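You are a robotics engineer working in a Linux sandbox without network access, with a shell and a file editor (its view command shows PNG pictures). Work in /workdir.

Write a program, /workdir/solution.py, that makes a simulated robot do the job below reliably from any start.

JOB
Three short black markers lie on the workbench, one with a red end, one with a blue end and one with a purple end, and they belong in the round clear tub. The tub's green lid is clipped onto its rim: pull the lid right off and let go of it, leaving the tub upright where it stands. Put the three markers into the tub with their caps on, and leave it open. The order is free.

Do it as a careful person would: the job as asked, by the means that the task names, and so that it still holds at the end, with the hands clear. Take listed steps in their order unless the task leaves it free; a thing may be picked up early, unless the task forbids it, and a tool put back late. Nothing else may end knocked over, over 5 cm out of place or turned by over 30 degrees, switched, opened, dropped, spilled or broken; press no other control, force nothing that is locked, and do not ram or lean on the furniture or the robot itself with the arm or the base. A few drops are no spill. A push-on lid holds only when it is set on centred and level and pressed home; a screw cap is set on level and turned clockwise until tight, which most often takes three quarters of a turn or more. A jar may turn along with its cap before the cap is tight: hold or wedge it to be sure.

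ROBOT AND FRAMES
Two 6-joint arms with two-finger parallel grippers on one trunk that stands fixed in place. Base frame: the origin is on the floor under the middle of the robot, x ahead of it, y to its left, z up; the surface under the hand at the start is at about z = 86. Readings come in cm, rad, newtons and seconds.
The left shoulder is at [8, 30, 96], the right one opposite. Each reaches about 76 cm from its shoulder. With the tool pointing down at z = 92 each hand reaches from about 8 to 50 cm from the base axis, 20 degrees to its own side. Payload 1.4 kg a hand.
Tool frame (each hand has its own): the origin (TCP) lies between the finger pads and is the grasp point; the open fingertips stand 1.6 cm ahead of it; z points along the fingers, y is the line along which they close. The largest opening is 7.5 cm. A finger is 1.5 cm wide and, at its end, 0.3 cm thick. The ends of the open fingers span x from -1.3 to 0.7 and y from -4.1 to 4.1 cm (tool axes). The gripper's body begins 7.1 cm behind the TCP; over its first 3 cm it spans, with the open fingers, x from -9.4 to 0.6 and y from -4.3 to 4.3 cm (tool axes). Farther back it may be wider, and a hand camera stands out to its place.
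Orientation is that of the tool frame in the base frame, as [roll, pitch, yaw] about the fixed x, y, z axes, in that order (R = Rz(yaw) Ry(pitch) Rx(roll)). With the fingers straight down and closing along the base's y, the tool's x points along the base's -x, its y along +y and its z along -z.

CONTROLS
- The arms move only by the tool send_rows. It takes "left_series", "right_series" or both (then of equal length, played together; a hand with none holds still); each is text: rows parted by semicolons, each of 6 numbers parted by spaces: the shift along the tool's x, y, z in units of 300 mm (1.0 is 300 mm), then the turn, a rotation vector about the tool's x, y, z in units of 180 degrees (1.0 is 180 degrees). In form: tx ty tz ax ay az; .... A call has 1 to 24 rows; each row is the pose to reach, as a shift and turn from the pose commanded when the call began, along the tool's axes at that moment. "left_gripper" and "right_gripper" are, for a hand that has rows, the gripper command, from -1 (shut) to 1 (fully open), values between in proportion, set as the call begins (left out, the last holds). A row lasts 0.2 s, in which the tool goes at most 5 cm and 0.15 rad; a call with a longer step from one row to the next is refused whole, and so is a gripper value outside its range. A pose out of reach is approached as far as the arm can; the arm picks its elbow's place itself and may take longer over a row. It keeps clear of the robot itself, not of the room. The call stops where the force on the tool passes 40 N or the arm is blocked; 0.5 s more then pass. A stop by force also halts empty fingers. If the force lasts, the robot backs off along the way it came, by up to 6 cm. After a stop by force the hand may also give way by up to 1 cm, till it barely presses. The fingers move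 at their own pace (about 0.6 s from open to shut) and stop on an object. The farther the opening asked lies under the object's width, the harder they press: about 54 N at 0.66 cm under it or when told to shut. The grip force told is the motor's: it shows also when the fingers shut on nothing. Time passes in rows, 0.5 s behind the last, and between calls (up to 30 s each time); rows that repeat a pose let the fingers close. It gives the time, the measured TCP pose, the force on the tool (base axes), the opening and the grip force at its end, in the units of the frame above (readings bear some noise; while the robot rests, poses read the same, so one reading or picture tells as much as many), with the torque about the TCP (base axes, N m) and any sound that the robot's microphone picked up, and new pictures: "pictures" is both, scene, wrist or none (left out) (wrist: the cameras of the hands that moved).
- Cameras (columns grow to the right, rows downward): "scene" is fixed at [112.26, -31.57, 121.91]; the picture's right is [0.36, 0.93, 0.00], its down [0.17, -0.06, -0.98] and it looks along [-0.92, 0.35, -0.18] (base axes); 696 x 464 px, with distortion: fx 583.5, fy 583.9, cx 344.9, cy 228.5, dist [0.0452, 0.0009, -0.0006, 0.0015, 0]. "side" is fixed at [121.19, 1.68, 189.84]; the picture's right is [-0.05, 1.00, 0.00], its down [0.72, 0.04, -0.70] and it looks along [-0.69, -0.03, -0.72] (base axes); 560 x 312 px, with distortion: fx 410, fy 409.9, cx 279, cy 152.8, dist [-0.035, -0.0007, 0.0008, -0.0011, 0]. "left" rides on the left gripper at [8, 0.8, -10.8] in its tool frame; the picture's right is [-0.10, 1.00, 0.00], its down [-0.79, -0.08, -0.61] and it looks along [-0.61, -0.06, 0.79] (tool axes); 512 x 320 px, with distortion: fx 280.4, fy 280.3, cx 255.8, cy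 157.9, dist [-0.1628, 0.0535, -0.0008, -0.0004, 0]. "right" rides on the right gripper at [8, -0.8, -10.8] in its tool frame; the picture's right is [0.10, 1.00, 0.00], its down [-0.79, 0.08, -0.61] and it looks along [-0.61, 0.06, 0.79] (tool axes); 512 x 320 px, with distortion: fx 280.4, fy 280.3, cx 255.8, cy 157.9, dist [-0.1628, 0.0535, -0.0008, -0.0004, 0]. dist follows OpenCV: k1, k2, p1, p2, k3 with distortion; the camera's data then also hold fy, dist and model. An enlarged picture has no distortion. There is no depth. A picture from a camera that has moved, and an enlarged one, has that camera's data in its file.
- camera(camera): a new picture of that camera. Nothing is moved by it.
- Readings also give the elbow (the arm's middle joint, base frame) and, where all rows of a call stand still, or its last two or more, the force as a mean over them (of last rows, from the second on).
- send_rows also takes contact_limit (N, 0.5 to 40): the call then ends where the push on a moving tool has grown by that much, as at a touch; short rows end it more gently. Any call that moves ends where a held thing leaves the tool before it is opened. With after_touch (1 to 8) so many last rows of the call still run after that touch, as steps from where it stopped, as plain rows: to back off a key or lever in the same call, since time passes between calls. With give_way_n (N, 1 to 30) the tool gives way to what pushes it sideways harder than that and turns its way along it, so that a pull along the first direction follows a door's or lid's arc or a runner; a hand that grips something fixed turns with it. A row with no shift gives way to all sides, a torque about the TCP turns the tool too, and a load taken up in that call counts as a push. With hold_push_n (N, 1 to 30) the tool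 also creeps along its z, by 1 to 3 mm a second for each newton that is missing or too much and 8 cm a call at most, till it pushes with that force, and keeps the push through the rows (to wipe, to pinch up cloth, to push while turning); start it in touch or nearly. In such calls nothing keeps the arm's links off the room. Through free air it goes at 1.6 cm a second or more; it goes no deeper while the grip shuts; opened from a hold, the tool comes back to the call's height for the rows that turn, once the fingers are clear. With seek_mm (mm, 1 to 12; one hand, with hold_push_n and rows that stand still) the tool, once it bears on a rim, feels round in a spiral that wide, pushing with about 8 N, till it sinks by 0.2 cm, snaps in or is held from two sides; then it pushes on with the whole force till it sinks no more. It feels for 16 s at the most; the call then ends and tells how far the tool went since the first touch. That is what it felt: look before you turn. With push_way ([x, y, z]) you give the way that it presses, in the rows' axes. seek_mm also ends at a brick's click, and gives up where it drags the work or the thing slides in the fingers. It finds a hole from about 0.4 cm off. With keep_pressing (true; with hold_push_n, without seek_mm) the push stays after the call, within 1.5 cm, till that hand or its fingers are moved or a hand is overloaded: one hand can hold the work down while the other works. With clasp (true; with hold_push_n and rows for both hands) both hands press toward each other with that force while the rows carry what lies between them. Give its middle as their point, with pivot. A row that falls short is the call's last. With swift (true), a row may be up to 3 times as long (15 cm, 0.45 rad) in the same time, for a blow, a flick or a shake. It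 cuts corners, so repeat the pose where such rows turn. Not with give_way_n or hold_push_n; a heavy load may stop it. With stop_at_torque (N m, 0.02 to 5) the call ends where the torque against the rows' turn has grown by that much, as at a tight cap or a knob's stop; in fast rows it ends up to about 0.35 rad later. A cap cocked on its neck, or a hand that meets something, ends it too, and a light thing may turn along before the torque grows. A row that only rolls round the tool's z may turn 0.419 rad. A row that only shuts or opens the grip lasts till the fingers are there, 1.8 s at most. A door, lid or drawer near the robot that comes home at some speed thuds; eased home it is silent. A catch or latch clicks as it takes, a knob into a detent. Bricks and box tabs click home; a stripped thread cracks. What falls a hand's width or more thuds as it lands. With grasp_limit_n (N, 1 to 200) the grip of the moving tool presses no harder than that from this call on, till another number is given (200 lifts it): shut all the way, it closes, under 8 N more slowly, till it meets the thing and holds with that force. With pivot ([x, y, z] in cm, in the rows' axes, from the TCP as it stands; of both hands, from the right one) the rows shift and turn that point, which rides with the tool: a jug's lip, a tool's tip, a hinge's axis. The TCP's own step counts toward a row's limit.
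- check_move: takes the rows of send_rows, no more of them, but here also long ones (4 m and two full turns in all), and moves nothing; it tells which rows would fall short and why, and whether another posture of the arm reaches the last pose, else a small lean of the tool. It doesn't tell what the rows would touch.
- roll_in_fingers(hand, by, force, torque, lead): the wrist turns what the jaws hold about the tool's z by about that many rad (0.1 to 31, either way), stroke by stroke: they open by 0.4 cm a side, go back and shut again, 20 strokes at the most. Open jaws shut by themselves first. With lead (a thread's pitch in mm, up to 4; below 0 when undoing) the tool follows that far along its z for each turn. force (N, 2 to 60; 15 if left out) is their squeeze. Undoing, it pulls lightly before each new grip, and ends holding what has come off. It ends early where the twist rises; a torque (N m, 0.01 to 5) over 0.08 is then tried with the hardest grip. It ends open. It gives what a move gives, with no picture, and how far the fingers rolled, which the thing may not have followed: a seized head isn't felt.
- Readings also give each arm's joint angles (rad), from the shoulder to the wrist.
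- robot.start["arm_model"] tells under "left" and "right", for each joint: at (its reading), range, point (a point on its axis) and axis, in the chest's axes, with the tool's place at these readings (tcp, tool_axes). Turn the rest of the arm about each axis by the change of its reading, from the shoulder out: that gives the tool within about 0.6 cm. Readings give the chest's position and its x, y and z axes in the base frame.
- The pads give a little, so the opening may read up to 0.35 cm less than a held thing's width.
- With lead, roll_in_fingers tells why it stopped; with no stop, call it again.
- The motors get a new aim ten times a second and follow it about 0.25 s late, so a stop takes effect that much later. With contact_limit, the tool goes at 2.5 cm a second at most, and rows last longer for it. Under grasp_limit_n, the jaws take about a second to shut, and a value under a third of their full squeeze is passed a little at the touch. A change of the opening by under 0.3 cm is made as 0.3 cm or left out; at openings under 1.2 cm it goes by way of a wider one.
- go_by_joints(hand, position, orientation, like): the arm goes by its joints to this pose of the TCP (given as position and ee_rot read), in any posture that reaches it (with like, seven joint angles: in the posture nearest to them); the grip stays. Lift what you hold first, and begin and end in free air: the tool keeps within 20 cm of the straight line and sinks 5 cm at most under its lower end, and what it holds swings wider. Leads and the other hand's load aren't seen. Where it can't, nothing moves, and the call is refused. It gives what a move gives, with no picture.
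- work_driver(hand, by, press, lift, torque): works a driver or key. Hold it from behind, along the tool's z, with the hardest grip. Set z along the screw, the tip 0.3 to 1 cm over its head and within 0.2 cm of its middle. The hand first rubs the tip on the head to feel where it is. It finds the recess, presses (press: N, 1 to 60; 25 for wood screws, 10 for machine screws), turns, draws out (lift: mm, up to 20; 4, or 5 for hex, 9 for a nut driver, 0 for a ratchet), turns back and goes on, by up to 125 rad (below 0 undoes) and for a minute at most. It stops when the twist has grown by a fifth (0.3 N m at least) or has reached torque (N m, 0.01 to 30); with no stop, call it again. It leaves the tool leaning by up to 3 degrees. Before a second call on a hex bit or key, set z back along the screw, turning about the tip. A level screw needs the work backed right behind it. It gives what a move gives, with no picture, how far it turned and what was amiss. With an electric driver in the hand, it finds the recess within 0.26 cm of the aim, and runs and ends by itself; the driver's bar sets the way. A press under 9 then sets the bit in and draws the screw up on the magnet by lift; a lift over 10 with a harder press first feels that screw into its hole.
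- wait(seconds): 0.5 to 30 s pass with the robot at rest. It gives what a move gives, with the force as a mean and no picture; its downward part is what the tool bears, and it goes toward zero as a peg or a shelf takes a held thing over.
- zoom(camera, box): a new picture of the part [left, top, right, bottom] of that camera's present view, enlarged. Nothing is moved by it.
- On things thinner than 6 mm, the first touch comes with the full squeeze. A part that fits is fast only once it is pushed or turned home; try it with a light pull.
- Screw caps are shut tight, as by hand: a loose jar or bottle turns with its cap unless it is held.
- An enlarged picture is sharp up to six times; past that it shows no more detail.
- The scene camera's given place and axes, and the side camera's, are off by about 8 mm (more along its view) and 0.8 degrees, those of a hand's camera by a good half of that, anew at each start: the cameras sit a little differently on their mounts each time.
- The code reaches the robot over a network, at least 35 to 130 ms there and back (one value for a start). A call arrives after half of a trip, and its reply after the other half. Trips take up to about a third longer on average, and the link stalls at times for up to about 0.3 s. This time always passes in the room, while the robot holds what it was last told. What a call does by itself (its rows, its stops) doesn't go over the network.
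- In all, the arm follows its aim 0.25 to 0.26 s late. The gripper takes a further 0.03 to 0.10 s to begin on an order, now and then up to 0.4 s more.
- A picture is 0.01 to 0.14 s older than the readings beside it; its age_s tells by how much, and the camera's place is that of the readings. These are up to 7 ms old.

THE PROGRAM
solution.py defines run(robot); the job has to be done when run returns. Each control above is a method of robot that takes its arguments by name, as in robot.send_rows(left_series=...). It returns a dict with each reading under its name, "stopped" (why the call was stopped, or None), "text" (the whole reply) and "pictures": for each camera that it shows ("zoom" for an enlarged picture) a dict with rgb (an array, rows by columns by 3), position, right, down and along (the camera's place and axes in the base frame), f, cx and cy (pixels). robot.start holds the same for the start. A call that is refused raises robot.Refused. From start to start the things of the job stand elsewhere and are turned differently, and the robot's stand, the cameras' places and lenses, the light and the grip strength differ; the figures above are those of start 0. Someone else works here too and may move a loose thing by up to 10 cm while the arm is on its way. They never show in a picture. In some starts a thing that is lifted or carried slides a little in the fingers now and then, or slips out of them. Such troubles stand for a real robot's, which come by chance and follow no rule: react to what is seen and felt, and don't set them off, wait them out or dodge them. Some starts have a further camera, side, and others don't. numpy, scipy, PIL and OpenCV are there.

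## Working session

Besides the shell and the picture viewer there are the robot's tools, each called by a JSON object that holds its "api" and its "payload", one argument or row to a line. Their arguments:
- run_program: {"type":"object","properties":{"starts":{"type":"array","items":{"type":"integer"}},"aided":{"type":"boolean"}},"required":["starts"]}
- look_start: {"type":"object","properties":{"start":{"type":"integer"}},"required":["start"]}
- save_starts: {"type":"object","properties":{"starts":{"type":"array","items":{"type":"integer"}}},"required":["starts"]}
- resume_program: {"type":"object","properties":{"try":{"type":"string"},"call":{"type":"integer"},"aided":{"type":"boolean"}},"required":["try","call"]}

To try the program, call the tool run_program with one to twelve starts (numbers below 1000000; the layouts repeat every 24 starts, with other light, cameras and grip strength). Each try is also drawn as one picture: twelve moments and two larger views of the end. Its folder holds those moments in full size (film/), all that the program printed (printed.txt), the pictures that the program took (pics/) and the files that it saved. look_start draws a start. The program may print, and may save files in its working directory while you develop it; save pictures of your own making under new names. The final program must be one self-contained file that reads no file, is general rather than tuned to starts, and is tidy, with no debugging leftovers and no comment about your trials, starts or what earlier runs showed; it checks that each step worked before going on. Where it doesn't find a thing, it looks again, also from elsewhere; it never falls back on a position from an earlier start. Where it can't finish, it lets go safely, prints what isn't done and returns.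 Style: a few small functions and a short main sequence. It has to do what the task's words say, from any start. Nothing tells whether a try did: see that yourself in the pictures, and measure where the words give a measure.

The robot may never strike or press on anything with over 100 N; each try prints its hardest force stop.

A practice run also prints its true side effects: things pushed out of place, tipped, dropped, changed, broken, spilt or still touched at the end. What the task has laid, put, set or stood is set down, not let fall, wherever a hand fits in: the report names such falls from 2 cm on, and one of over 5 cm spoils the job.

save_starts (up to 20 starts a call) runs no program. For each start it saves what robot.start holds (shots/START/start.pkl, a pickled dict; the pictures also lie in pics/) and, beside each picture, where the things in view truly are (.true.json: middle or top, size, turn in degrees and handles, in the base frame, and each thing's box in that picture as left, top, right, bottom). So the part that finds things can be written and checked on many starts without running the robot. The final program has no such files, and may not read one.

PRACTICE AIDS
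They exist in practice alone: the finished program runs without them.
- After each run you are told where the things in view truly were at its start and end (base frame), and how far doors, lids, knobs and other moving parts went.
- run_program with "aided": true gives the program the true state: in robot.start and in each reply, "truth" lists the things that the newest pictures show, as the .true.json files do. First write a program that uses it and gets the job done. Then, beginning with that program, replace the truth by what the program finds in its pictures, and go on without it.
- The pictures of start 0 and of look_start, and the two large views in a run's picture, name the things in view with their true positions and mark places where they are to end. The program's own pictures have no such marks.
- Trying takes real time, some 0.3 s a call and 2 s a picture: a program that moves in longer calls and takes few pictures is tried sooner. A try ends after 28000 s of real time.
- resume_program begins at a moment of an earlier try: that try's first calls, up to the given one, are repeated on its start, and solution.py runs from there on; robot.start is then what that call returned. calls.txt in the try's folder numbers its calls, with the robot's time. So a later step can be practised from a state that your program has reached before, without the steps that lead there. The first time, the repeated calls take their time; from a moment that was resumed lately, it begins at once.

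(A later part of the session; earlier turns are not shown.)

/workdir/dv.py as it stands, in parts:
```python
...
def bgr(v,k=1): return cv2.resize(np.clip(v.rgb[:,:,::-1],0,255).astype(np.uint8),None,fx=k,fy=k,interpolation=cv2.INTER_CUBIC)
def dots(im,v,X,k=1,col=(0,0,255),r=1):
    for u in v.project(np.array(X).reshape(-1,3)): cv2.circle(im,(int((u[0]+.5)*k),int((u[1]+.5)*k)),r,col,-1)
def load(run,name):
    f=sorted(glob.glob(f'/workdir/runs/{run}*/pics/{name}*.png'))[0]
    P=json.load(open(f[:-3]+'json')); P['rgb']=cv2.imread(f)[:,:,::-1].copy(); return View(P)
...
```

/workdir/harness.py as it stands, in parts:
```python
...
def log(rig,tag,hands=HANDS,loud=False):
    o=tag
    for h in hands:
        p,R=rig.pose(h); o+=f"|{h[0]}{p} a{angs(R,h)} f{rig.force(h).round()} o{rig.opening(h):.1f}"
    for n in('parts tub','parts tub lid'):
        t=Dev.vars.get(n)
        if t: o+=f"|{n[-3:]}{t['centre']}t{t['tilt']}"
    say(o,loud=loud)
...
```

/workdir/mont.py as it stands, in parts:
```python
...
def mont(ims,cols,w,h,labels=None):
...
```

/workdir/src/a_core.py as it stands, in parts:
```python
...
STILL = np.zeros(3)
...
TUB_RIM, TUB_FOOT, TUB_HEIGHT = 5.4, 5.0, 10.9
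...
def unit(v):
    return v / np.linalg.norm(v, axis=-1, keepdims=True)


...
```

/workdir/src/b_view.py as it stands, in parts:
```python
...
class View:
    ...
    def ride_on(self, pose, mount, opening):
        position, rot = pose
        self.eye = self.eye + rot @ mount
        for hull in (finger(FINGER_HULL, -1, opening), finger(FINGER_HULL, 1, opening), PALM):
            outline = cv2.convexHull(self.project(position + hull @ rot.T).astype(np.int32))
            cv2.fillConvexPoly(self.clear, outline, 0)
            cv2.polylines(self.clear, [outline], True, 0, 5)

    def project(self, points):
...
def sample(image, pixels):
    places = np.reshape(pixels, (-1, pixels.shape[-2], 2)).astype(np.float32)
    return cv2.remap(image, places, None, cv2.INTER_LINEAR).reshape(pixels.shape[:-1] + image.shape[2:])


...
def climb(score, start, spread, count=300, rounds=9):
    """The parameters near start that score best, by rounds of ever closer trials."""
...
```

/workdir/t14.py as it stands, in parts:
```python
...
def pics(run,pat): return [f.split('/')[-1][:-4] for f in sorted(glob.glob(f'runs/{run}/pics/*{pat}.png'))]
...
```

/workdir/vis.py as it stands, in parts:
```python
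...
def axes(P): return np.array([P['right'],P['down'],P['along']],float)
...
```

```bash
cd /workdir && cat src/c_lid.py src/f_open.py
```

```text
# ---------------------------------------------------------------- seeing the lid

def greenness(view):
    r, g, b = cv2.GaussianBlur(view.rgb, (0, 0), 0.7).transpose(2, 0, 1)
    return np.where((b > 0.5 * g) & (b < 1.1 * g), (g - r) / (g + r + 30), np.float32(0))


def green_outlines(view):
    """Points round the largest green patches, by a strict and by laxer measures of green."""
    green = cv2.resize(greenness(view), None, fx=3, fy=3)
    for rank, level in itertools.product((0, 1), (0.15, 0.08, 0.04)):
        blobs = cv2.findContours(np.uint8(green > level), cv2.RETR_EXTERNAL, cv2.CHAIN_APPROX_NONE)[0]
        for blob in sorted(blobs, key=cv2.contourArea, reverse=True)[rank:rank + 1]:
            pixels = (blob[::max(1, len(blob) // 130), 0] - 1.0) / 3
            pixels = pixels[sample(view.clear, pixels) > 0.9]
            if cv2.contourArea(blob) > 1000 and len(pixels) > 40:
                yield pixels


def lid_outline(centre, normal, eye):
    rot = tilt_to(normal)
    x, y, z = (eye - centre) @ rot
    middle, half = np.arctan2(y, x), np.arccos(min(0.999, LID_RADIUS / np.hypot(x, y)))
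    end = middle - half + (2 * np.pi if z > LID_HEIGHT / 2 else 0)
    return centre + np.vstack([
        ring(LID_RADIUS, -LID_HEIGHT / 2, middle - half, middle + half),
        ring(LID_RADIUS - 0.03, LID_HEIGHT / 2 - 0.03, middle + half, end)]) @ rot.T


def signed_distance(points, polygon):
    edge, to = np.roll(polygon, -1, 0) - polygon, points[:, None] - polygon
    along = np.clip((to * edge).sum(2) / ((edge ** 2).sum(1) + 1e-9), 0, 1)
    distance = np.linalg.norm(to - along[..., None] * edge, axis=2).min(1)
    crossed = (((to[..., 1] > 0) != (to[..., 1] > edge[:, 1]))
               & (to[..., 0] < to[..., 1] * edge[:, 0] / (edge[:, 1] + 1e-12)))
    return np.where(crossed.sum(1) % 2, -distance, distance)


def fit_lid(view, pixels, guess):
    """The lid's centre and normal from its outline, and the share of it that fits."""
    rays = view.rays(pixels)
    facing = Rotation.align_vectors([UP], [rays.mean(0)])[0].as_matrix()

    def flat(directions):
        local = unit(directions) @ facing.T
        return view.f * local[:, :2] / np.maximum(local[:, 2:], 0.05)

    def misfit(x):
        outline = lid_outline(x[:3], np.r_[x[3:], 1], view.eye)
        return np.r_[signed_distance(flat(rays), flat(outline - view.eye)),
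                     0.1 * (x[:3] - guess), 6 * x[3:]]

    fits = []
    for rise in (0, -1, 1):
        x = np.r_[guess + rise * UP, 0, 0]
        for scale in (30, 4, 1):
            fit = least_squares(misfit, x, loss="cauchy", f_scale=scale,
                                x_scale=[1, 1, 1, 0.1, 0.1], max_nfev=20)
            x = fit.x
        fits.append(fit)
    best = min(fits, key=lambda fit: fit.cost)
    return best.x[:3], unit(np.r_[best.x[3:], 1]), np.mean(np.abs(best.fun[:-5]) < 1.3)


def refine_lid(view, centre, normal):
    """Lay the lid's edges on the picture's; colour alone fades where the lid is seen aslant."""
    rot = tilt_to(normal)
    x, y, z = (view.eye - centre) @ rot
    middle, half = np.arctan2(y, x), np.arccos(min(0.999, LID_RADIUS / np.hypot(x, y)))
    hem = ring(LID_RADIUS, -LID_HEIGHT / 2, middle - half, middle + half, 50)
    near = ring(LID_RADIUS, LID_HEIGHT / 2, middle + half, middle - half, 50)
    far = ring(LID_RADIUS, LID_HEIGHT / 2, middle + half, middle - half + 2 * np.pi, 50)
    curves = [hem[2:-2], np.linspace(hem[-1], near[0], 30)[3:-3],
              (far if z > 2 * LID_HEIGHT else near)[2:-2], np.linspace(near[-1], hem[0], 30)[3:-3]]
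    points, inward = across(view, *(centre + c @ rot.T for c in curves))
    shown = sample(view.clear, view.project(points)) > 0.9
    spokes, inward = points[shown] - centre, inward[shown]
    tones, green = np.sqrt(cv2.GaussianBlur(view.rgb, (0, 0), 0.6) + 5), greenness(view)

    def score(trials):
        tilts = np.c_[trials[:, 3:], np.zeros(len(trials))]
        pixels = view.project(trials[:, None, :3] + spokes + np.cross(tilts[:, None], spokes))
        step = np.linalg.norm(sample(tones, pixels + inward) - sample(tones, pixels - inward), axis=-1)
        inside, outside = (np.clip(sample(green, pixels + k * inward), 0, 0.25) for k in (2.5, -2.5))
        return (np.tanh(step / 3) * (0.3 + np.tanh(inside / 0.04)) + 2 * (inside - outside)).mean(1)

    best = climb(score, np.r_[centre, 0, 0], [0.4, 0.4, 0.15, 0.02, 0.02], rounds=12)
    return best[:3], turn(np.r_[best[3:], 0]) @ normal


def see_lid(view, guess=None):
    """The centre and normal of the lid in this view, or None."""
    for pixels in green_outlines(view):
        rays = view.rays(pixels)
        span = np.arccos((rays @ rays.T).min())
        by_size = view.eye + unit(rays.mean(0)) * LID_RADIUS / np.sin(span / 2)
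        for start in ([] if guess is None else [guess]) + [by_size]:
            centre, normal, share = fit_lid(view, pixels, start)
            if share > 0.6 and normal[2] > 0.9 and TABLE - 4 < centre[2] < LID_LEVEL + 12:
                return refine_lid(view, centre, normal)
    return None


# ---------------------------------------------------------------- getting ready

def home(hand, pitch=75):
    return np.array([33.0, 30.0 if hand == "left" else -32.0, 104.0]), attitude(0, pitch)


def withdraw(rig, *hands):
    """Draw the hands back along their fingers, then up, then home."""
    for hand in hands or HANDS:
        position, rot = rig.pose(hand)
        if np.linalg.norm(position - home(hand)[0]) > 5:
            back = position - 4 * unit(rot[:, 2] + rot[:, 2].clip([-1, -1, -1], [1, 1, 0]) * 2 * UP)
            for goal in ((back, rot), (np.r_[back[:2], max(back[2], 104)], rot), home(hand)):
                with contextlib.suppress(Setback):
                    rig.reach(hand, goal, tries=1)


def get_ready(rig):
    """Lift the open hands and find out how their cameras sit."""
    rig.move({h: np.r_[10 * UP - 5 * ahead(0), STILL] for h in HANDS}, opening=FULL_OPENING)
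    for hand in HANDS:
        found = []
        for pitch in (70, 80, 60, 90, 75):
            rig.reach(hand, home(hand, pitch), tries=1)
            error = mount_error(rig.look(hand), rig.pose(hand))
            if error is None:
                continue
            alike = [error] + [e for e in found if np.linalg.norm(e - error) < 0.25]
            found.append(error)
            if len(alike) > 1:
                break
        rig.mount[hand] = np.mean(alike, 0) if found else STILL


# ---------------------------------------------------------------- taking the lid off

def find_lid(rig):
    """The lid's centre and normal; a fixed camera tells its direction better than its distance."""
    for camera in rig.fixed_cameras:
        view = rig.look(camera)
        lid = see_lid(view)
        if lid:
            ray = unit(lid[0] - view.eye)
            slide = (LID_LEVEL - lid[0][2]) * ray[2] / (ray[2] ** 2 + 0.1)
            return np.r_[(lid[0] + slide * ray)[:2], LID_LEVEL], UP
    raise Setback("the lid was not found")


def beside_lid(lid, rot, tips):
    """The pose that has the fingertips at this offset from the lid, in the lid's axes."""
    rot = tilt_to(lid[1], 0.05) @ rot
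    return lid[0] + tilt_to(lid[1], 0.2) @ tips - rot @ FINGERTIP, rot


def cradle_pose(heading, lid, gap=0.0, rise=0.0):
    """The open right fingers against the tub's wall, on either side of it."""
    return beside_lid(lid, attitude(heading, 29), (rise - 3.3) * UP - (4.6 + gap) * ahead(heading))


def prying_pose(heading, push, lean, lid, gap=0.0, rise=0.0, aside=0.0):
    """The level left fingers, one above the other, at the tub's wall under the lid's edge."""
    tips = (rise - 1.5) * UP + aside * ahead(heading - 90) - (TUB_RIM + gap) * ahead(push)
    return beside_lid(lid, attitude(heading, -lean, -90), tips)


def pinching_pose(heading, lid, gap=0.0, rise=0.0, aside=0.0):
    """The right fingers above and below the lid's edge."""
    tips = (rise + 0.2) * UP + aside * ahead(heading + 90) - (TUB_RIM + gap) * ahead(heading)
    return beside_lid(lid, attitude(heading, 15, 90), tips)


def laying_pose(heading, spot, rise=0.0, back=0.0):
    """The right hand with the lid's edge in its fingers and the lid's middle over a spot."""
    rot = attitude(heading, 30, 90)
    return spot + rise * UP - (TUB_RIM + back) * ahead(heading) - rot @ FINGERTIP, rot


def first_in_reach(rig, hand, choices, poses_of):
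    for choice in choices:
        if rig.arms[hand].reaches(*poses_of(choice)):
            return choice
    raise Setback(f"out of the {hand} hand's reach")


def close_in(rig, hand, lid, pose_at, stations):
    """Come up to the lid through these stations; where this hand's camera has it at the last."""
    for number, (*station, opening) in enumerate(stations):
        for _ in range(1 if number else 3):
            rig.reach(hand, pose_at(lid, *station), within=0.7, opening=opening)
            lid, before = see_lid(rig.look(hand), lid[0]), lid
            if lid is None:
                raise Setback(f"the {hand} camera does not show the lid")
            if np.linalg.norm(lid[0] - before[0]) < 3:
                break
        else:
            raise Setback("the lid is not where it was")
    return lid


def squeeze(rig, goals, heading, force):
    """Press the hands toward each other while they keep their poses; the steps it took."""
    way, taken = ahead(heading), []
    for _ in range(12):
        more = np.clip(force - (rig.force("right") - rig.force("left")) @ way / 2, -4, 3)
        miss = {h: rig.miss(h, goals[h]) for h in HANDS}
        apart = np.r_[way, STILL] * ((miss["left"] - miss["right"])[:3] @ way) / 2
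        if more > 0 and apart[:3] @ way < -2:
            raise Setback("the tub is not between the hands")
        if abs(more) < 1.5 and (force < 8 or -0.5 < miss["left"][2] < 0.2):
            break
        if miss["left"][2] < -0.5:
            more = min(more, 0)
        steps = {h: rig.give(h, side * more * (way - 0.15 * UP)) + 0.7 * (miss[h] - side * apart)
                 for h, side in (("left", 1), ("right", -1))}
        rig.move(steps, pace=0.8, free=False)
        taken.append(steps)
    return taken


def spread_fingers(rig):
    """Open the left fingers with the lower one standing still, till well after the lid pops."""
    for opening, rise in ((1.3, 0.5), (1.8, 0.2), (2.4, 0.2), (3.0, 0.2)):
        rig.shift("left", rise * UP, opening=opening, hold=2, free=False)
        if rig.lid_loose:
            rig.shift("left", 0.3 * UP, opening=opening + 0.8, hold=2, free=False)
            return


def unclip_lid(rig, lid):
    """Clamp the tub between the hands and open the left fingers under the lid's edge. Hand and tub
    lean so that the lower finger bears on the wall and holds it down as the upper one lifts."""
    right = first_in_reach(rig, "right", range(85, 20, -3), lambda h: [
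        cradle_pose(h, lid, *at) for at in ((-1, 0), (5, 6))])
    left = first_in_reach(rig, "left", range(-105, -40, 3), lambda h: [
        prying_pose(h, h - 10, 0, lid, *at) for at in ((-1, 6), (4, 0, 4))])
    push = left - np.clip((left - right + 180) / 2, 0, 15)
    cradle = partial(cradle_pose, right)
    from_right = close_in(rig, "right", lid, cradle, ((7, 9, 7.5), (3, 6.5, 7.5)))
    rig.reach("right", cradle(from_right, 2))
    stations = (8, 7.5, 4, 0), (3, 1.5, 4, 4.5)
    for force, tilt in ((13, 0.5), (18, 0.3), (20, 0.8)):
        rig.reach("right", cradle(from_right), pace=0.8, within=0.25)
        lid = close_in(rig, "left", lid, partial(prying_pose, left, push, 0), stations)
        if np.linalg.norm((lid[0] - from_right[0])[:2]) > 5:
            raise Setback("the tub has been moved")
        prying, stations = partial(prying_pose, left, push, 3, lid), stations[-1:]
        rig.reach("left", prying(1.2), pace=0.8, within=0.2, opening=0)
        rig.reach("left", prying(), pace=0.5, within=0.25, tries=2)
        goals = {"left": prying(), "right": cradle(from_right)}
        taken = squeeze(rig, goals, push, 6)
        goals["left"] = prying(0, tilt - rig.miss("left", prying())[2])
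        taken += squeeze(rig, goals, push, force)
        spread_fingers(rig)
        rig.move({h: -sum((steps[h] for steps in taken), np.r_[0.6 * UP * (h == "left"), STILL])
                  for h in HANDS}, pace=0.8, free=False)
        rig.move({"left": rig.miss("left", prying_pose(left, push, 0, lid, 3.5, 0.5)),
                  "right": rig.miss("right", cradle(from_right, 1))}, pace=0.8)
        if rig.lid_loose:
            return from_right
    raise Setback("the lid stayed clipped on")


def lift_lid(rig, lid, spot):
    """Pinch the loose lid's edge, lift it off and lay it on the bench at the spot."""
    heading = first_in_reach(rig, "right", sorted(range(-20, 85, 5), key=lambda h: abs(h - 50)),
                             lambda h: [pinching_pose(h, lid, *at) for at in ((-1, 5), (3, -1, 4))])
    pinching = partial(pinching_pose, heading)
    lid = close_in(rig, "right", lid, pinching, ((7, 6, 4, 0), (3, 1, 4, 4.5)))
    heading = first_in_reach(rig, "right", sorted(range(-30, 75, 5), key=lambda h: abs(h - 30)),
                             lambda h: [laying_pose(h, spot, *at) for at in ((12, 0), (0, 3))])
    laying = partial(laying_pose, heading, spot + (lid[0][2] - LID_LEVEL).clip(-1.5, 1.5) * UP)
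    rig.reach("right", pinching(lid, 1.5), pace=0.8, within=0.2, opening=3.2)
    rig.reach("right", pinching(lid, -1.0), pace=0.5, within=0.3, tries=3)
    rig.reach("right", pinching(lid, -1.4, 2.4), pace=0.5, within=0.3, tries=2)
    rig.grip("right", 0, hold=6, grasp_limit_n=20)
    if not rig.lid_loose or rig.opening("right") < 0.6:
        raise Setback("the fingers missed the lid's edge")
    rig.reach("right", pinching(lid, -1.4, 6), pace=0.8, tries=2)
    rig.reach("right", (laying(0)[0] * [1, 1, 0] + rig.pose("right")[0] * UP, pinching(lid)[1]),
              pace=1.5, tries=1)
    rig.reach("right", laying(9), pace=1.5, tries=2)
    rig.reach("right", laying(4.5), pace=0.6, tries=2)
    rig.reach("right", laying(1.2), pace=0.6, tries=2, opening=2.2)
    rig.reach("right", laying(1.5, 3.5), pace=0.6, tries=1, opening=3)
```

```bash
cd /workdir && cat harness.py mk.py x5.py x7.py t14.py dv.py show.py lg.sh cl.sh
```

```text
# ================= dev harness
import pickle,base64,time
np.set_printoptions(precision=1,suppress=True,linewidth=250)
class Dev: calls=0; truth=[]; snaps={}; quiet=False; lines=[]; vars={}
_call=Rig.call
def _dcall(self,name,**k):
    r=_call(self,name,**k); Dev.calls+=1
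    for t in r.get('truth') or []:
        if t['name'] in('parts tub','parts tub lid'): Dev.vars[t['name']]=t
    if r.get('heard'): say('  heardkey',repr(r['heard']))
    if r.get('truth'): Dev.truth=r['truth']
    if r.get('stopped'): say('  STOP',r['stopped'][:70])
    for l in r['text'].split('\n'):
        if 'sound' in l or 'heard' in l: say('  ',l[:90])
    return r
Rig.call=_dcall
def say(*a,loud=False):
    s=f'{Dev.calls}: '+' '.join(str(x) for x in a)
    for _ in range(3): s=s.replace('. ',' ').replace('.]',']').replace('  ',' ').replace('[ ','[').replace(',','')
    open('log.txt','a').write(s+'\n')
    if loud: print(s)
def angs(R,h):
    z=R[:,2]; return np.array([np.degrees(np.arctan2(z[1],z[0])),-np.degrees(np.arcsin(z[2])),np.degrees(np.arcsin(R[2,0] if abs(R[2,1])>.7 else R[2,1]))]).round()
def log(rig,tag,hands=HANDS,loud=False):
    o=tag
    for h in hands:
        p,R=rig.pose(h); o+=f"|{h[0]}{p} a{angs(R,h)} f{rig.force(h).round()} o{rig.opening(h):.1f}"
    for n in('parts tub','parts tub lid'):
        t=Dev.vars.get(n)
        if t: o+=f"|{n[-3:]}{t['centre']}t{t['tilt']}"
    say(o,loud=loud)
def snap(rig,tag,**v):
    Dev.snaps[Dev.calls]=dict(rig={k:x for k,x in rig.__dict__.items() if k not in('robot','now','arms')},arms={h:a.__dict__ for h,a in rig.arms.items()},v=v,calls=Dev.calls)
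    pickle.dump(Dev.snaps,open('snaps.pkl','wb')); say('SNAP',tag)
def restore(robot):
    s=pickle.loads(base64.b64decode(SNAP)); rig=Rig.__new__(Rig); rig.__dict__.update(s['rig']); rig.robot=robot; rig.now=dict(robot.start); rig.arms={}
    for h,d in s['arms'].items(): rig.arms[h]=Arm.__new__(Arm); rig.arms[h].__dict__.update(d)
    Dev.calls=s['calls']; return rig,s['v']
_see=see_lid
def see_lid(view,guess=None):
    r=_see(view,guess); say('  see',None if r is None else (r[0],np.degrees(r[1][:2]).round()))
    return r
def zoom_at(rig,c,size=14,cam='scene'):
    if cam not in Dev.vars: Dev.vars[cam]=rig.look(cam)
    v=Dev.vars[cam]; u=v.project(c); w=v.f*size/np.linalg.norm(c-v.eye)/2; H,W=v.clear.shape
    rig.call('zoom',camera=cam,box=[int(x) for x in(max(0,u[0]-1.5*w),max(0,u[1]-w),min(W,u[0]+1.5*w),min(H,u[1]+w))])
_reach=Rig.reach
def _dreach(self,hand,goal,*a,**k):
    _reach(self,hand,goal,*a,**k); log(self,f'm{self.miss(hand,goal)[:3]}',[hand])
Rig.reach=_dreach
def true_of(robot,name): return [np.array(t['centre']) for t in robot.start['truth'] if t['name']==name]
_move=Rig.move
def _dmove(self,steps,*a,**k):
    try: _move(self,steps,*a,**k)
    finally:
        if Dev.vars.get('fine') and (k.get('free') is False or 'hold' in k):
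            o='  .'
            for h in HANDS: o+=f"|{h[0]}{self.pose(h)[0]} f{self.force(h).round()}"+(f" o{self.opening(h):.1f}" if h=='left' else '')
            for n in('parts tub','parts tub lid'):
                t=Dev.vars.get(n); o+=f"|{t['centre'] if n=='parts tub' else ''}t{t['tilt']}"
            say(o)
            if Dev.vars.get('zoom') and 'hold' in k: zoom_at(self,np.array(Dev.vars['parts tub lid']['centre'])+[0,3,-1],7,Dev.vars['zoom'])
Rig.move=_dmove
"mk.py [exp.py [run call]]"
import sys,glob,pickle,base64
s=''.join(open(f).read() for f in sorted(glob.glob('/workdir/src/*.py')))
if len(sys.argv)>1:
    s+=open('/workdir/harness.py').read()
    if len(sys.argv)>2:
        sn=pickle.load(open(glob.glob(f'/workdir/runs/{sys.argv[2]}*/snaps.pkl')[0],'rb'))[int(sys.argv[3])]
        s+=f'SNAP={base64.b64encode(pickle.dumps(sn))!r}\n'
    s+=open(sys.argv[1]).read()
open('/workdir/solution.py','w').write(s.rstrip()+'\n')
def run(robot):
    rig=Rig(robot); get_ready(rig); Dev.vars['fine']=1
    m=np.array(true_of(robot,'mini marker'))
    for x,y in((30,10),(36,10)):
        rig.reach('left',(np.array([x,y,106.]),attitude(0,80 if x==30 else 70)),tries=1,opening=7.5); rig.look('left')
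    rig.reach('left',home('left'),tries=1)
    lid=find_lid(rig)
    try:
        lr=unclip_lid(rig,lid); log(rig,'popped',(),loud=True)
        withdraw(rig,'left')
        rig.reach('right',(rig.pose('right')[0]+6*UP-4*rig.pose('right')[1][:,2],rig.pose('right')[1]),tries=1)
        snap(rig,'popped',lr=lr,m=m,lid=lid)
        lift_lid(rig,lr,np.r_[m[:,0].mean(),lid[0][1]-18,TABLE]); log(rig,'laid',(),loud=True)
    except Setback as e: say(e,loud=True)
    withdraw(rig); snap(rig,'open',m=m,lid=lid)
    for c in rig.fixed_cameras: rig.look(c)
    c=lid[0]; h=np.degrees(np.arctan2(c[1]+30,c[0]-8))
    for back,up,pitch in((10,12,60),(4,7,60),(1,3,65)):
        rig.reach('right',(c-back*ahead(h)+up*UP,attitude(h,pitch)),tries=2,opening=1.7); rig.look('right')
    withdraw(rig,'right')
def near(name,p):
    c=[t for t in Dev.truth if t['name']==name]
    return min(c,key=lambda t:np.linalg.norm(np.array(t['centre'])-p)) if c else None
def run(robot):
    rig,v=restore(robot); eye=rig.look('scene').eye; print(eye)
    tub=np.array(near('parts tub',0)['centre'])
    P=np.array([50,12,106.]); d=unit(eye-P); z=unit(np.cross(UP,d)); z*=-np.sign(z[1]); poses=[]
    for R in(np.c_[np.cross(d,z),d,z],np.c_[np.cross(-d,z),-d,z],np.c_[d,np.cross(z,d),z],np.c_[-d,np.cross(z,-d),z]):
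        if rig.arms['left'].reaches((P,R)):
            rig.reach('left',(P,R),opening=1.7); zoom_at(rig,P-6*z,22); poses.append(rig.pose('left'))
    pickle.dump(poses,open('poses.pkl','wb')); rig.reach('left',home('left'))
    hand='right'
    for m,depth in zip(sorted(v['m'],key=lambda c:c[1]),(5,2.5,-1)):
        tips=np.r_[m[:2],TABLE]
        p=next((p for p in range(80,40,-5) if rig.arms[hand].reaches(*[(tips-attitude(0,p)@(FINGERTIP+[0,0,u]),attitude(0,p)) for u in (0,10)])),None)
        say('p',p,loud=True)
        if p is None: continue
        R=attitude(0,p)
        rig.reach(hand,(np.r_[m[0]-10,m[1],101],R),tries=1)
        for up in(10,5):
            rig.reach(hand,(tips-R@FINGERTIP-up*R[:,2],R),opening=4.5,tries=2); rig.look(hand)
        rig.reach(hand,(tips-R@FINGERTIP-1.2*UP,R),pace=.6,tries=1); rig.look(hand)
        rig.grip(hand,0,hold=6,grasp_limit_n=15); rig.shift(hand,4*UP); rig.look(hand); rig.reach(hand,(np.r_[m[0]-8,m[1],101],R),tries=1)
        R=attitude(10,p)
        rig.reach(hand,(np.r_[tub[:2]-[4,0],101],R),tries=2); rig.look(hand)
        for z in (100,98,96.9-depth):
            rig.look('scene'); t=near('mini marker',rig.pose(hand)[0]); d=np.r_[tub[:2]+.35*ahead(10)[:2],z-.7]-t['centre']
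            rig.reach(hand,(rig.pose(hand)[0]+d,R),pace=.7,within=.3,tries=2)
        rig.look(hand); rig.look('scene'); say('let go',near('mini marker',rig.pose(hand)[0])['centre'],near('parts tub',0)['centre'],loud=True)
        rig.grip(hand,2.6,hold=4); rig.look(hand); rig.shift(hand,(depth+5)*UP-2*ahead(10),pace=1); rig.look(hand)
from dv import *
runs=['022_start2','022_start20','023_start22','023_start5','023_start8','024_start13','024_start4','024_start7','024_start10']
def pics(run,pat): return [f.split('/')[-1][:-4] for f in sorted(glob.glob(f'runs/{run}/pics/*{pat}.png'))]
if __name__=='__main__':
  ims=[]
  for r in runs:
    v=load(r,pics(r,'right')[-1]); im=bgr(v)[:180,110:400]
    L=np.log(cv2.GaussianBlur(v.rgb,(0,0),.8)+20); c=(L[...,2]-L[...,0])[:180,110:400]
    ims+=[im,cv2.cvtColor(np.clip((c-np.median(c))*400+128,0,255).astype(np.uint8),8)]
  cv2.imwrite('v/a.png',mont(ims,6,290,180))
  ims=[bgr(load(r,pics(r,'left')[k])) for r in runs[:6] for k in [[i for i,n in enumerate(pics(r,'left')) if int(n[:3])>9][0]]]
  cv2.imwrite('v/b.png',mont(ims,3,450,280))
import glob,json,pickle,time
for f in sorted(glob.glob('/workdir/src/[a-y]_*.py')): exec(compile(open(f).read(),f,'exec'))
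from mont import mont
from truth import truth
np.set_printoptions(precision=2,suppress=True,linewidth=200)
def start(s): return pickle.load(open(f'/workdir/shots/{s}/start.pkl','rb'))
def pose_of(st,h): return np.array(st[h+'_position']),Rotation.from_euler('xyz',st[h+'_ee_rot']).as_matrix()
def bgr(v,k=1): return cv2.resize(np.clip(v.rgb[:,:,::-1],0,255).astype(np.uint8),None,fx=k,fy=k,interpolation=cv2.INTER_CUBIC)
def dots(im,v,X,k=1,col=(0,0,255),r=1):
    for u in v.project(np.array(X).reshape(-1,3)): cv2.circle(im,(int((u[0]+.5)*k),int((u[1]+.5)*k)),r,col,-1)
def load(run,name):
    f=sorted(glob.glob(f'/workdir/runs/{run}*/pics/{name}*.png'))[0]
    P=json.load(open(f[:-3]+'json')); P['rgb']=cv2.imread(f)[:,:,::-1].copy(); return View(P)
def scatter(sets,xr,yr,title,W=230,H=190):
    im=np.full((H,W,3),255,np.uint8); px=lambda x,y:(int((np.clip(x,-xr,xr)/xr*.48+.5)*W),int((.5-np.clip(y,-yr,yr)/yr*.48)*H))
    for v in np.arange(-yr,yr+1,10): cv2.line(im,px(-xr,v),px(xr,v),(220,220,220) if v else (120,120,120))
    cv2.line(im,px(0,-yr),px(0,yr),(120,120,120))
    for (X,Y),c in zip(sets,((255,0,0),(0,0,255),(0,150,0))):
        for x,y in zip(X,Y): cv2.circle(im,px(x,y),2,c,-1)
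    cv2.putText(im,title,(3,12),0,.45,(0,0,0)); return im
import sys,glob,cv2,os
from mont import mont
run=sorted(glob.glob('/workdir/runs/*'))[-1] if sys.argv[1]=='-' else glob.glob(f'/workdir/runs/{sys.argv[1]}*')[0]
pat=sys.argv[2]; cols=int(sys.argv[3]); last=int(sys.argv[4]) if len(sys.argv)>4 else 99
fs=sorted(f for p in pat.split(',') for f in glob.glob(f'{run}/pics/{p}.png') if not os.path.basename(f).startswith('000'))[-last:]
w=min(600,1500//cols)
print(run)
if fs: cv2.imwrite('/workdir/v/a.png',mont([cv2.imread(f) for f in fs],cols,w,int(w*0.64),[os.path.basename(f)[:-4] for f in fs]))
#!/bin/bash
# lg.sh run_start [from [to]]
grep -v -e SNAP -e heardkey /workdir/runs/$1/log.txt | sed 's/array//g;s/np.float64//g;s/((/(/g' | awk -F: -v a=${2:-0} -v b=${3:-9999} '$1>=a && $1<=b' | cut -c1-${W:-170}
#!/bin/bash
# compact clamp log
for r in "$@"; do echo $r; python - "$r" <<'P'
import sys,re
o=''
for l in open(f'/workdir/runs/{sys.argv[1]}/log.txt'):
    m=re.match(r'(\d+): \.\|l\[(.*?)\] f\[(.*?)\] o(\S+?)\|r\[(.*?)\] f\[(.*?)\]\|.*?t(\d+)\|t(\d+)',l)
    if m:
        fl=[float(x) for x in m[3].split()];fr=[float(x) for x in m[6].split()]
        o+=f" {m[2].split()[2]}/P{(fl[1]-fr[1])/2:.0f}/t{m[7]}"+(f"/o{m[4]}" if float(m[4])>0 else '')
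    elif 'heard:' in l or 'STOP' in l: o+=' '+l.split(':',1)[1].strip()[:40]
print(o)
P
done
```

```bash
cd /workdir && cat mont.py truth.py; ls runs/027*/pics | head -60; ls runs | tail -20; python - <<'P'
from t14 import *
r='024_start13'
n=pics(r,'right')[-3:]+pics(r,'left')[3:7]
print(n, pics(r,'scene'),pics(r,'side'))
ims=[bgr(load(r,k)) for k in pics(r,'right')[-3:]]+[bgr(load('024_start7',k)) for k in pics('024_start7','right')[-3:]]
cv2.imwrite('v/a.png',mont(ims,3,512,320))
P
```

```text
import cv2,numpy as np
def mont(ims,cols,w,h,labels=None):
    out=[]
    for i,im in enumerate(ims):
        s=min(w/im.shape[1],h/im.shape[0])
        r=cv2.resize(im,None,fx=s,fy=s,interpolation=cv2.INTER_AREA if s<1 else cv2.INTER_CUBIC)
        c=np.zeros((h,w,3),np.uint8); c[:min(h,r.shape[0]),:min(w,r.shape[1])]=r[:h,:w]
        if labels: cv2.putText(c,str(labels[i]),(4,18),cv2.FONT_HERSHEY_SIMPLEX,0.6,(0,255,255),2)
        out.append(c)
    while len(out)%cols: out.append(np.zeros((h,w,3),np.uint8))
    return np.vstack([np.hstack(out[i:i+cols]) for i in range(0,len(out),cols)])
import json,glob,sys
def truth(s):
    seen=[]
    for f in sorted(glob.glob(f'/workdir/shots/{s}/pics/*.true.json')):
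        for t in json.load(open(f))['things']:
            if not any(t['name']==u['name'] and t['centre']==u['centre'] for u in seen): seen.append(t)
    return seen
if __name__=='__main__':
  import pickle
  for s in range(24):
    st=pickle.load(open(f'shots/{s}/start.pkl','rb'))
    print('==',s,st['left_position'],st['right_position'],st['chest position'],[ (c,list(map(float,p['position']))) for c,p in st['pictures'].items() if c in('scene','side')])
    T=truth(s)
    for t in T:
        if t['name'] in('parts tub','mini marker','marker cap','parts tub lid'): print('  ',t['name'],t['centre'],t.get('size'),t.get('yaw'),t.get('foot_top_z'))
    print('   others:',[(t['name'],t['centre'][:2]) for t in T if t['name'] not in('parts tub','mini marker','marker cap','parts tub lid')])
098_scene.json
098_scene.png
104_right.json
104_right.png
107_right.json
107_right.png
109_right.json
109_right.png
113_right.json
113_right.png
117_right.json
117_right.png
118_scene.json
118_scene.png
121_scene.json
121_scene.png
124_scene.json
124_scene.png
127_right.json
127_right.png
128_scene.json
128_scene.png
130_right.json
130_right.png
132_right.json
132_right.png
136_right.json
136_right.png
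140_right.json
140_right.png
142_right.json
142_right.png
146_right.json
146_right.png
150_right.json
150_right.png
151_scene.json
151_scene.png
154_scene.json
154_scene.png
157_scene.json
157_scene.png
160_right.json
160_right.png
161_scene.json
161_scene.png
163_right.json
163_right.png
165_right.json
165_right.png
170_right.json
170_right.png
173_right.json
173_right.png
175_right.json
175_right.png
178_right.json
178_right.png
018_start3
019_start2
019_start20
019_start22
020_start20
021_start20
022_start2
022_start20
022_start22
023_start13
023_start22
023_start5
023_start8
024_start10
024_start13
024_start4
024_start7
025_start10
026_start10
027_start7
['085_right', '088_right', '091_right', '012_left', '015_left', '027_left', '029_left'] ['000_scene', '017_scene', '082_scene'] ['000_side', '083_side']
```

View /workdir/v/a.png

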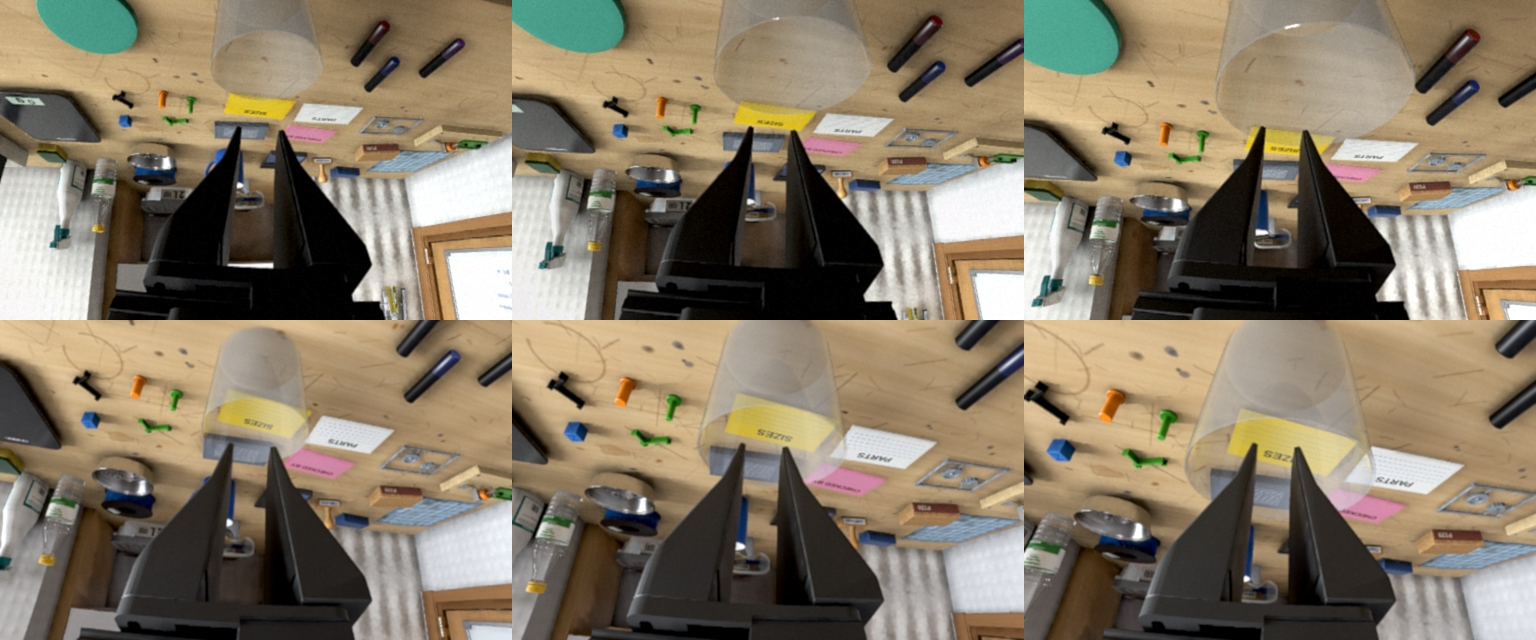

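```bash
cd /workdir && cat > src/d_tub.py <<'E'
# ---------------------------------------------------------------- seeing the open tub

def tub_edges(eye, trials, count=24):
    """The tub's edges for each trial (rim centre and tilt), with more plastic on their left."""
    to = eye - trials[:, :3]
    taper = (TUB_RIM - TUB_FOOT) / TUB_HEIGHT
    middle = np.arctan2(to[:, 1], to[:, 0])[:, None, None]
    half = np.arccos(np.minimum(0.99, (TUB_RIM + taper * to[:, 2]) / np.hypot(*to[:, :2].T)))
    t, one = np.linspace(0.04, 0.96, count), np.ones(count)
    halves = np.array([2 * t - 1, one, 1 - 2 * t, -one, 1 - 2 * t])
    angle = middle + half[:, None, None] * halves + np.outer([0, 0, 2 * np.pi, 0, 0], t)
    depth = TUB_HEIGHT * np.array([one, 1 - t, 0 * t, t, 0 * t]) + 0 * angle
    radius = TUB_RIM - taper * depth
    spokes = np.stack([radius * np.cos(angle), radius * np.sin(angle), -depth], -1)
    tilts = np.c_[trials[:, 3:], np.zeros(len(trials))]
    return trials[:, None, None, :3] + spokes + np.cross(tilts[:, None, None], spokes)


def tub_score(view, width):
    """A measure of how well trials lie on the steps from wood to paler plastic."""
    light = np.log(cv2.GaussianBlur(view.rgb, (0, 0), 0.55 * width) + 20)
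    pale = light[..., 2] - light[..., 0]

    def score(trials):
        pixels = view.project(tub_edges(view.eye, trials))
        along = np.gradient(pixels, axis=2)
        inward = width * unit(along) @ [[0, -1], [1, 0]]
        step = sample(pale, pixels + inward) - sample(pale, pixels - inward)
        shown = sample(view.clear, pixels) * np.linalg.norm(along, axis=-1).clip(0, 5)
        return (np.tanh(step / 0.06) * shown).sum((1, 2)) / (shown.sum((1, 2)) + 100)

    return score


def see_tub(view, guess, radius):
    """The centre of the open tub's rim, within the radius of a guess, or None."""
    shifts = np.mgrid[-radius:radius:0.6, -radius:radius:0.6, -1:1.1].reshape(3, -1).T
    trials = np.c_[guess + shifts, np.zeros((len(shifts), 2))]
    coarse, fine = tub_score(view, 4), tub_score(view, 2)
    rough = np.concatenate([coarse(part) for part in np.array_split(trials, len(trials) // 1000 + 1)])
    spread = np.array([0.5, 0.5, 0.6, 0.03, 0.03])
    best = climb(coarse, trials[rough.argmax()], spread, 150, 6)
    best = climb(fine, best, spread / 2, 150, 8)
    return best, fine(best[None])[0]
E
cat > t15.py <<'E'
from t14 import *
import re,sys
def truetub(r):
    l=[l for l in open(f'runs/{r}/log.txt') if '|tub[' in l][-1]
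    return np.array([float(x) for x in re.search(r'\|tub\[(.*?)\]',l)[1].split()])
def wrist(r,n,op=1.7):
    v=load(r,n); hand=n.split('_')[1]
    # tool pose from camera
    s=1 if hand=='left' else -1
    A=np.array([[-0.10*s,1,0],[-0.79,-0.08*s,-0.61],[-0.61,-0.06*s,0.79]]); u,_,w=np.linalg.svd(A); A=u@w
    R=v.axes.T@A; p=v.eye-R@np.array([8,0.8*s,-10.8]); v.ride_on((p,R),STILL,op); v.tool=(p,R); return v
if __name__=='__main__':
  ims=[];k=int(sys.argv[1])
  for r in runs:
    v=wrist(r,pics(r,'right')[k]); T=truetub(r); g=np.r_[T[:2],96.9]
    t=time.time(); b,s=see_tub(v,g+[3,-4,0],12); print(r,b[:3]-g,np.degrees(b[3:]),round(s,2),round(time.time()-t,2))
    im=bgr(v); dots(im,v,tub_edges(v.eye,b[None])[:,:,::2]); ims.append(im[:230,70:440])
  cv2.imwrite('v/a.png',mont(ims,3,500,310))
E
python t15.py -1; python t15.py -2; python t15.py -3
```

```text
022_start2 [ 0.99  0.48 -0.57] [0.93 3.24] 0.56 0.16
022_start20 [0.66 0.44 0.05] [ 2.33 -0.29] 0.56 0.16
023_start22 [-0.2   0.31  0.1 ] [-1.11 -0.29] 0.62 0.16
023_start5 [ 1.31  0.95 -1.27] [-1.74  1.71] 0.47 0.16
023_start8 [0.2  0.71 1.17] [ 2.12 -4.97] 0.62 0.16
024_start13 [ 0.11 -0.27 -0.41] [-3.92  0.89] 0.57 0.16
024_start4 [-0.71  0.08  0.67] [-2.17 -3.45] 0.62 0.16
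024_start7 [-0.59  0.05  1.75] [ 1.29 -4.54] 0.63 0.16
024_start10 [0.65 0.18 0.34] [-0.15 -3.92] 0.61 0.16
022_start2 [0.66 0.72 0.53] [ 2.53 -1.44] 0.64 0.17
022_start20 [0.7  0.54 0.02] [ 2.21 -0.38] 0.55 0.16
023_start22 [-0.01  0.26  0.22] [-0.61 -1.2 ] 0.61 0.16
023_start5 [ 1.14  0.47 -0.05] [-0.09 -4.9 ] 0.47 0.16
023_start8 [1.24 0.74 2.33] [ 3.77 -0.42] 0.51 0.16
024_start13 [ 0.16 -0.46 -0.61] [-4.21 -0.01] 0.61 0.16
024_start4 [-0.48 -0.16  0.67] [-2.62 -3.15] 0.62 0.17
024_start7 [-0.58  0.18  1.85] [ 0.9  -4.98] 0.63 0.17
024_start10 [1.06 0.28 0.17] [-0.22 -3.88] 0.62 0.16
022_start2 [0.93 0.96 0.66] [ 2.75 -1.73] 0.67 0.17
022_start20 [ 0.68  0.57 -0.04] [ 2.49 -0.94] 0.53 0.16
023_start22 [0.23 0.26 0.19] [-0.53 -1.73] 0.6 0.17
023_start5 [ 1.78  0.7  -0.6 ] [-0.57 -1.28] 0.56 0.17
023_start8 [1.65 1.2  2.07] [2.94 3.55] 0.54 0.16
024_start13 [ 0.36 -0.66 -1.04] [-3.66 -1.2 ] 0.62 0.16
024_start4 [0.2  0.   0.67] [-2.46 -3.73] 0.64 0.16
024_start7 [-0.49  0.1   2.65] [ 1.22 -5.04] 0.65 0.16
024_start10 [1.29 0.31 0.43] [ 0.9  -3.29] 0.6 0.16
```

View /workdir/v/a.png

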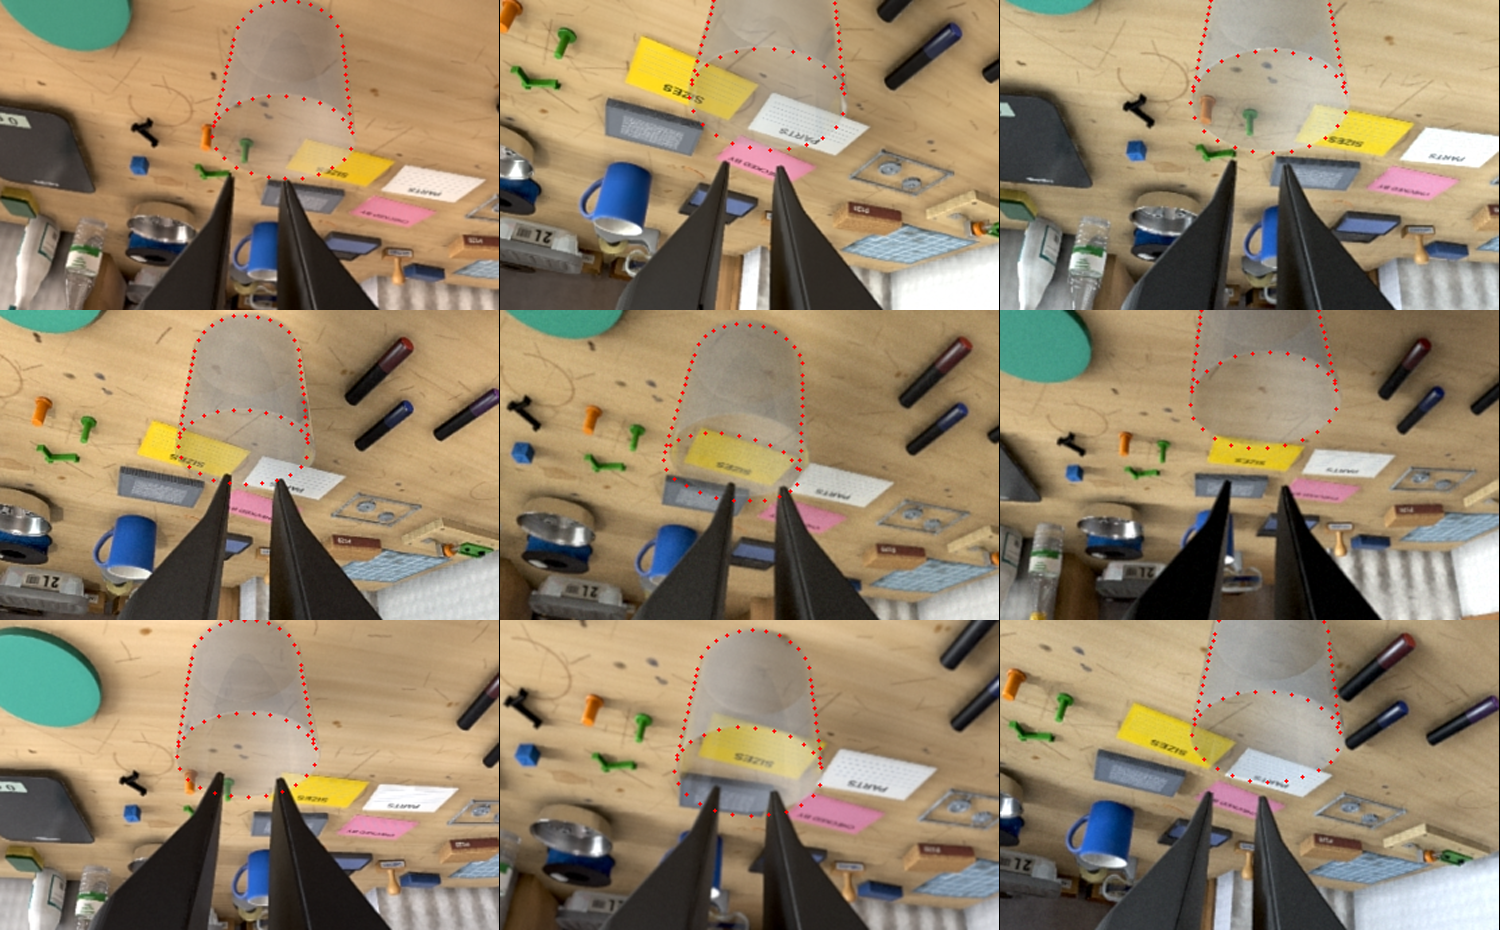

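```bash
cd /workdir && cat > t16.py <<'E'
from t15 import *
np.set_printoptions(precision=2,suppress=True,linewidth=200)
for r in ['022_start2','023_start22','024_start4','024_start13']:
    v=wrist(r,pics(r,'right')[-3]); T=truetub(r); g=np.r_[T[:2],96.9]
    b,s=see_tub(v,g,4)
    px=v.project(tub_edges(v.eye,b[None],60))[0]; n=unit(np.gradient(px,axis=1))@[[0,-1],[1,0]]
    L=np.log(v.rgb+20); print(r)
    for k,name in((1,'side'),(3,'side'),(4,'near'),(2,'far'),(0,'foot')):
        ok=sample(v.clear,px[k])>.9
        if ok.sum()<10: continue
        P=np.array([np.median(sample(L,px[k][ok]+d*n[k][ok])-sample(L,px[k][ok]-6*n[k][ok]),0) for d in range(-5,7)])
        print(name,'pale',(100*(P[:,2]-P[:,0])).round().astype(int),'R',(100*P[:,0]).round().astype(int))
E
python t16.py
```

```text
022_start2
side pale [ 0  0  2  4  9 15 18 21 23 24 25 26] R [  0   0  -1  -4  -8  -7  -6  -7  -9 -10 -11 -12]
side pale [ 0  1  2  4  8 12 14 16 18 20 21 23] R [ 0  0 -2 -5 -5 -4 -3 -4 -5 -6 -7 -7]
near pale [ 0  0  0 -1  0  2  6  8  7  5  3  2] R [ 0 -1 -1 -1 -2 -2 -3 -6 -7 -6 -4 -3]
far pale [ 0  0  4  8 16 21 31 35 35 36 36 34] R [ 0  1  1  2  2  1 -1 -4 -4 -4 -5 -4]
foot pale [ 0  1  3  6 12 14 17 18 20 21 21 21] R [  0  -1  -3  -6  -8  -8 -10 -11 -12 -13 -15 -15]
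023_start22
side pale [ 0  0  1  2  3  6 11 15 18 20 21 21] R [  0   0   0   0  -2  -8 -11  -8  -8  -9 -11 -12]
side pale [ 0  1  3  5  8 10 12 14 16 17 19 20] R [  0  -1  -3  -8  -8  -7  -5  -5  -7  -8  -9 -10]
near pale [ 0  0  0  0  1  2  3  6  5  2 -2 -4] R [ 0 -1 -1 -1 -2 -1  0  0 -3 -3 -2 -2]
far pale [-1  0  2  5 11 17 23 30 30 27 24 24] R [1 2 2 4 4 5 4 2 0 1 2 2]
024_start4
side pale [ 0  0  1  3  5 10 15 18 20 22 22 23] R [  0   0   0  -2  -9 -11 -11 -10 -12 -15 -16 -17]
side pale [ 0  1  3  5  8 11 14 15 17 20 21 21] R [ 0  0 -3 -4 -1  1  1 -1 -3 -5 -5 -5]
near pale [ 0  0  0  0  1  4  7 10 10  8  7  6] R [ 0 -1 -1 -1 -1 -1 -1 -5 -9 -7 -7 -7]
far pale [-1  1  4  8 10 13 13 15 20 19 18 20] R [  0   0  -1  -3  -3  -3  -7 -10 -11 -10 -11 -14]
foot pale [ 0  1  2  4  8 13 17 19 20 21 21 21] R [  0  -1  -3  -6 -10 -14 -16 -18 -20 -20 -21 -21]
024_start13
side pale [ 0  0  2  3  4  9 14 17 19 19 21 21] R [  0   0   0  -2  -7 -11 -11 -10 -11 -13 -15 -16]
side pale [ 0  2  3  5 10 11 15 18 20 23 25 27] R [ 0  0 -2 -4 -2  0 -2 -4 -7 -8 -9 -9]
near pale [ 0  0 -1  0  1  1  4  4  4  4  5  1] R [  0  -1  -1  -2  -3  -2  -6 -10 -11 -11 -10  -8]
far pale [ 0  1  2  2  5 12 24 31 37 44 47 48] R [  0   0   0   0  -1  -1  -5 -10 -14 -16 -16 -17]
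```

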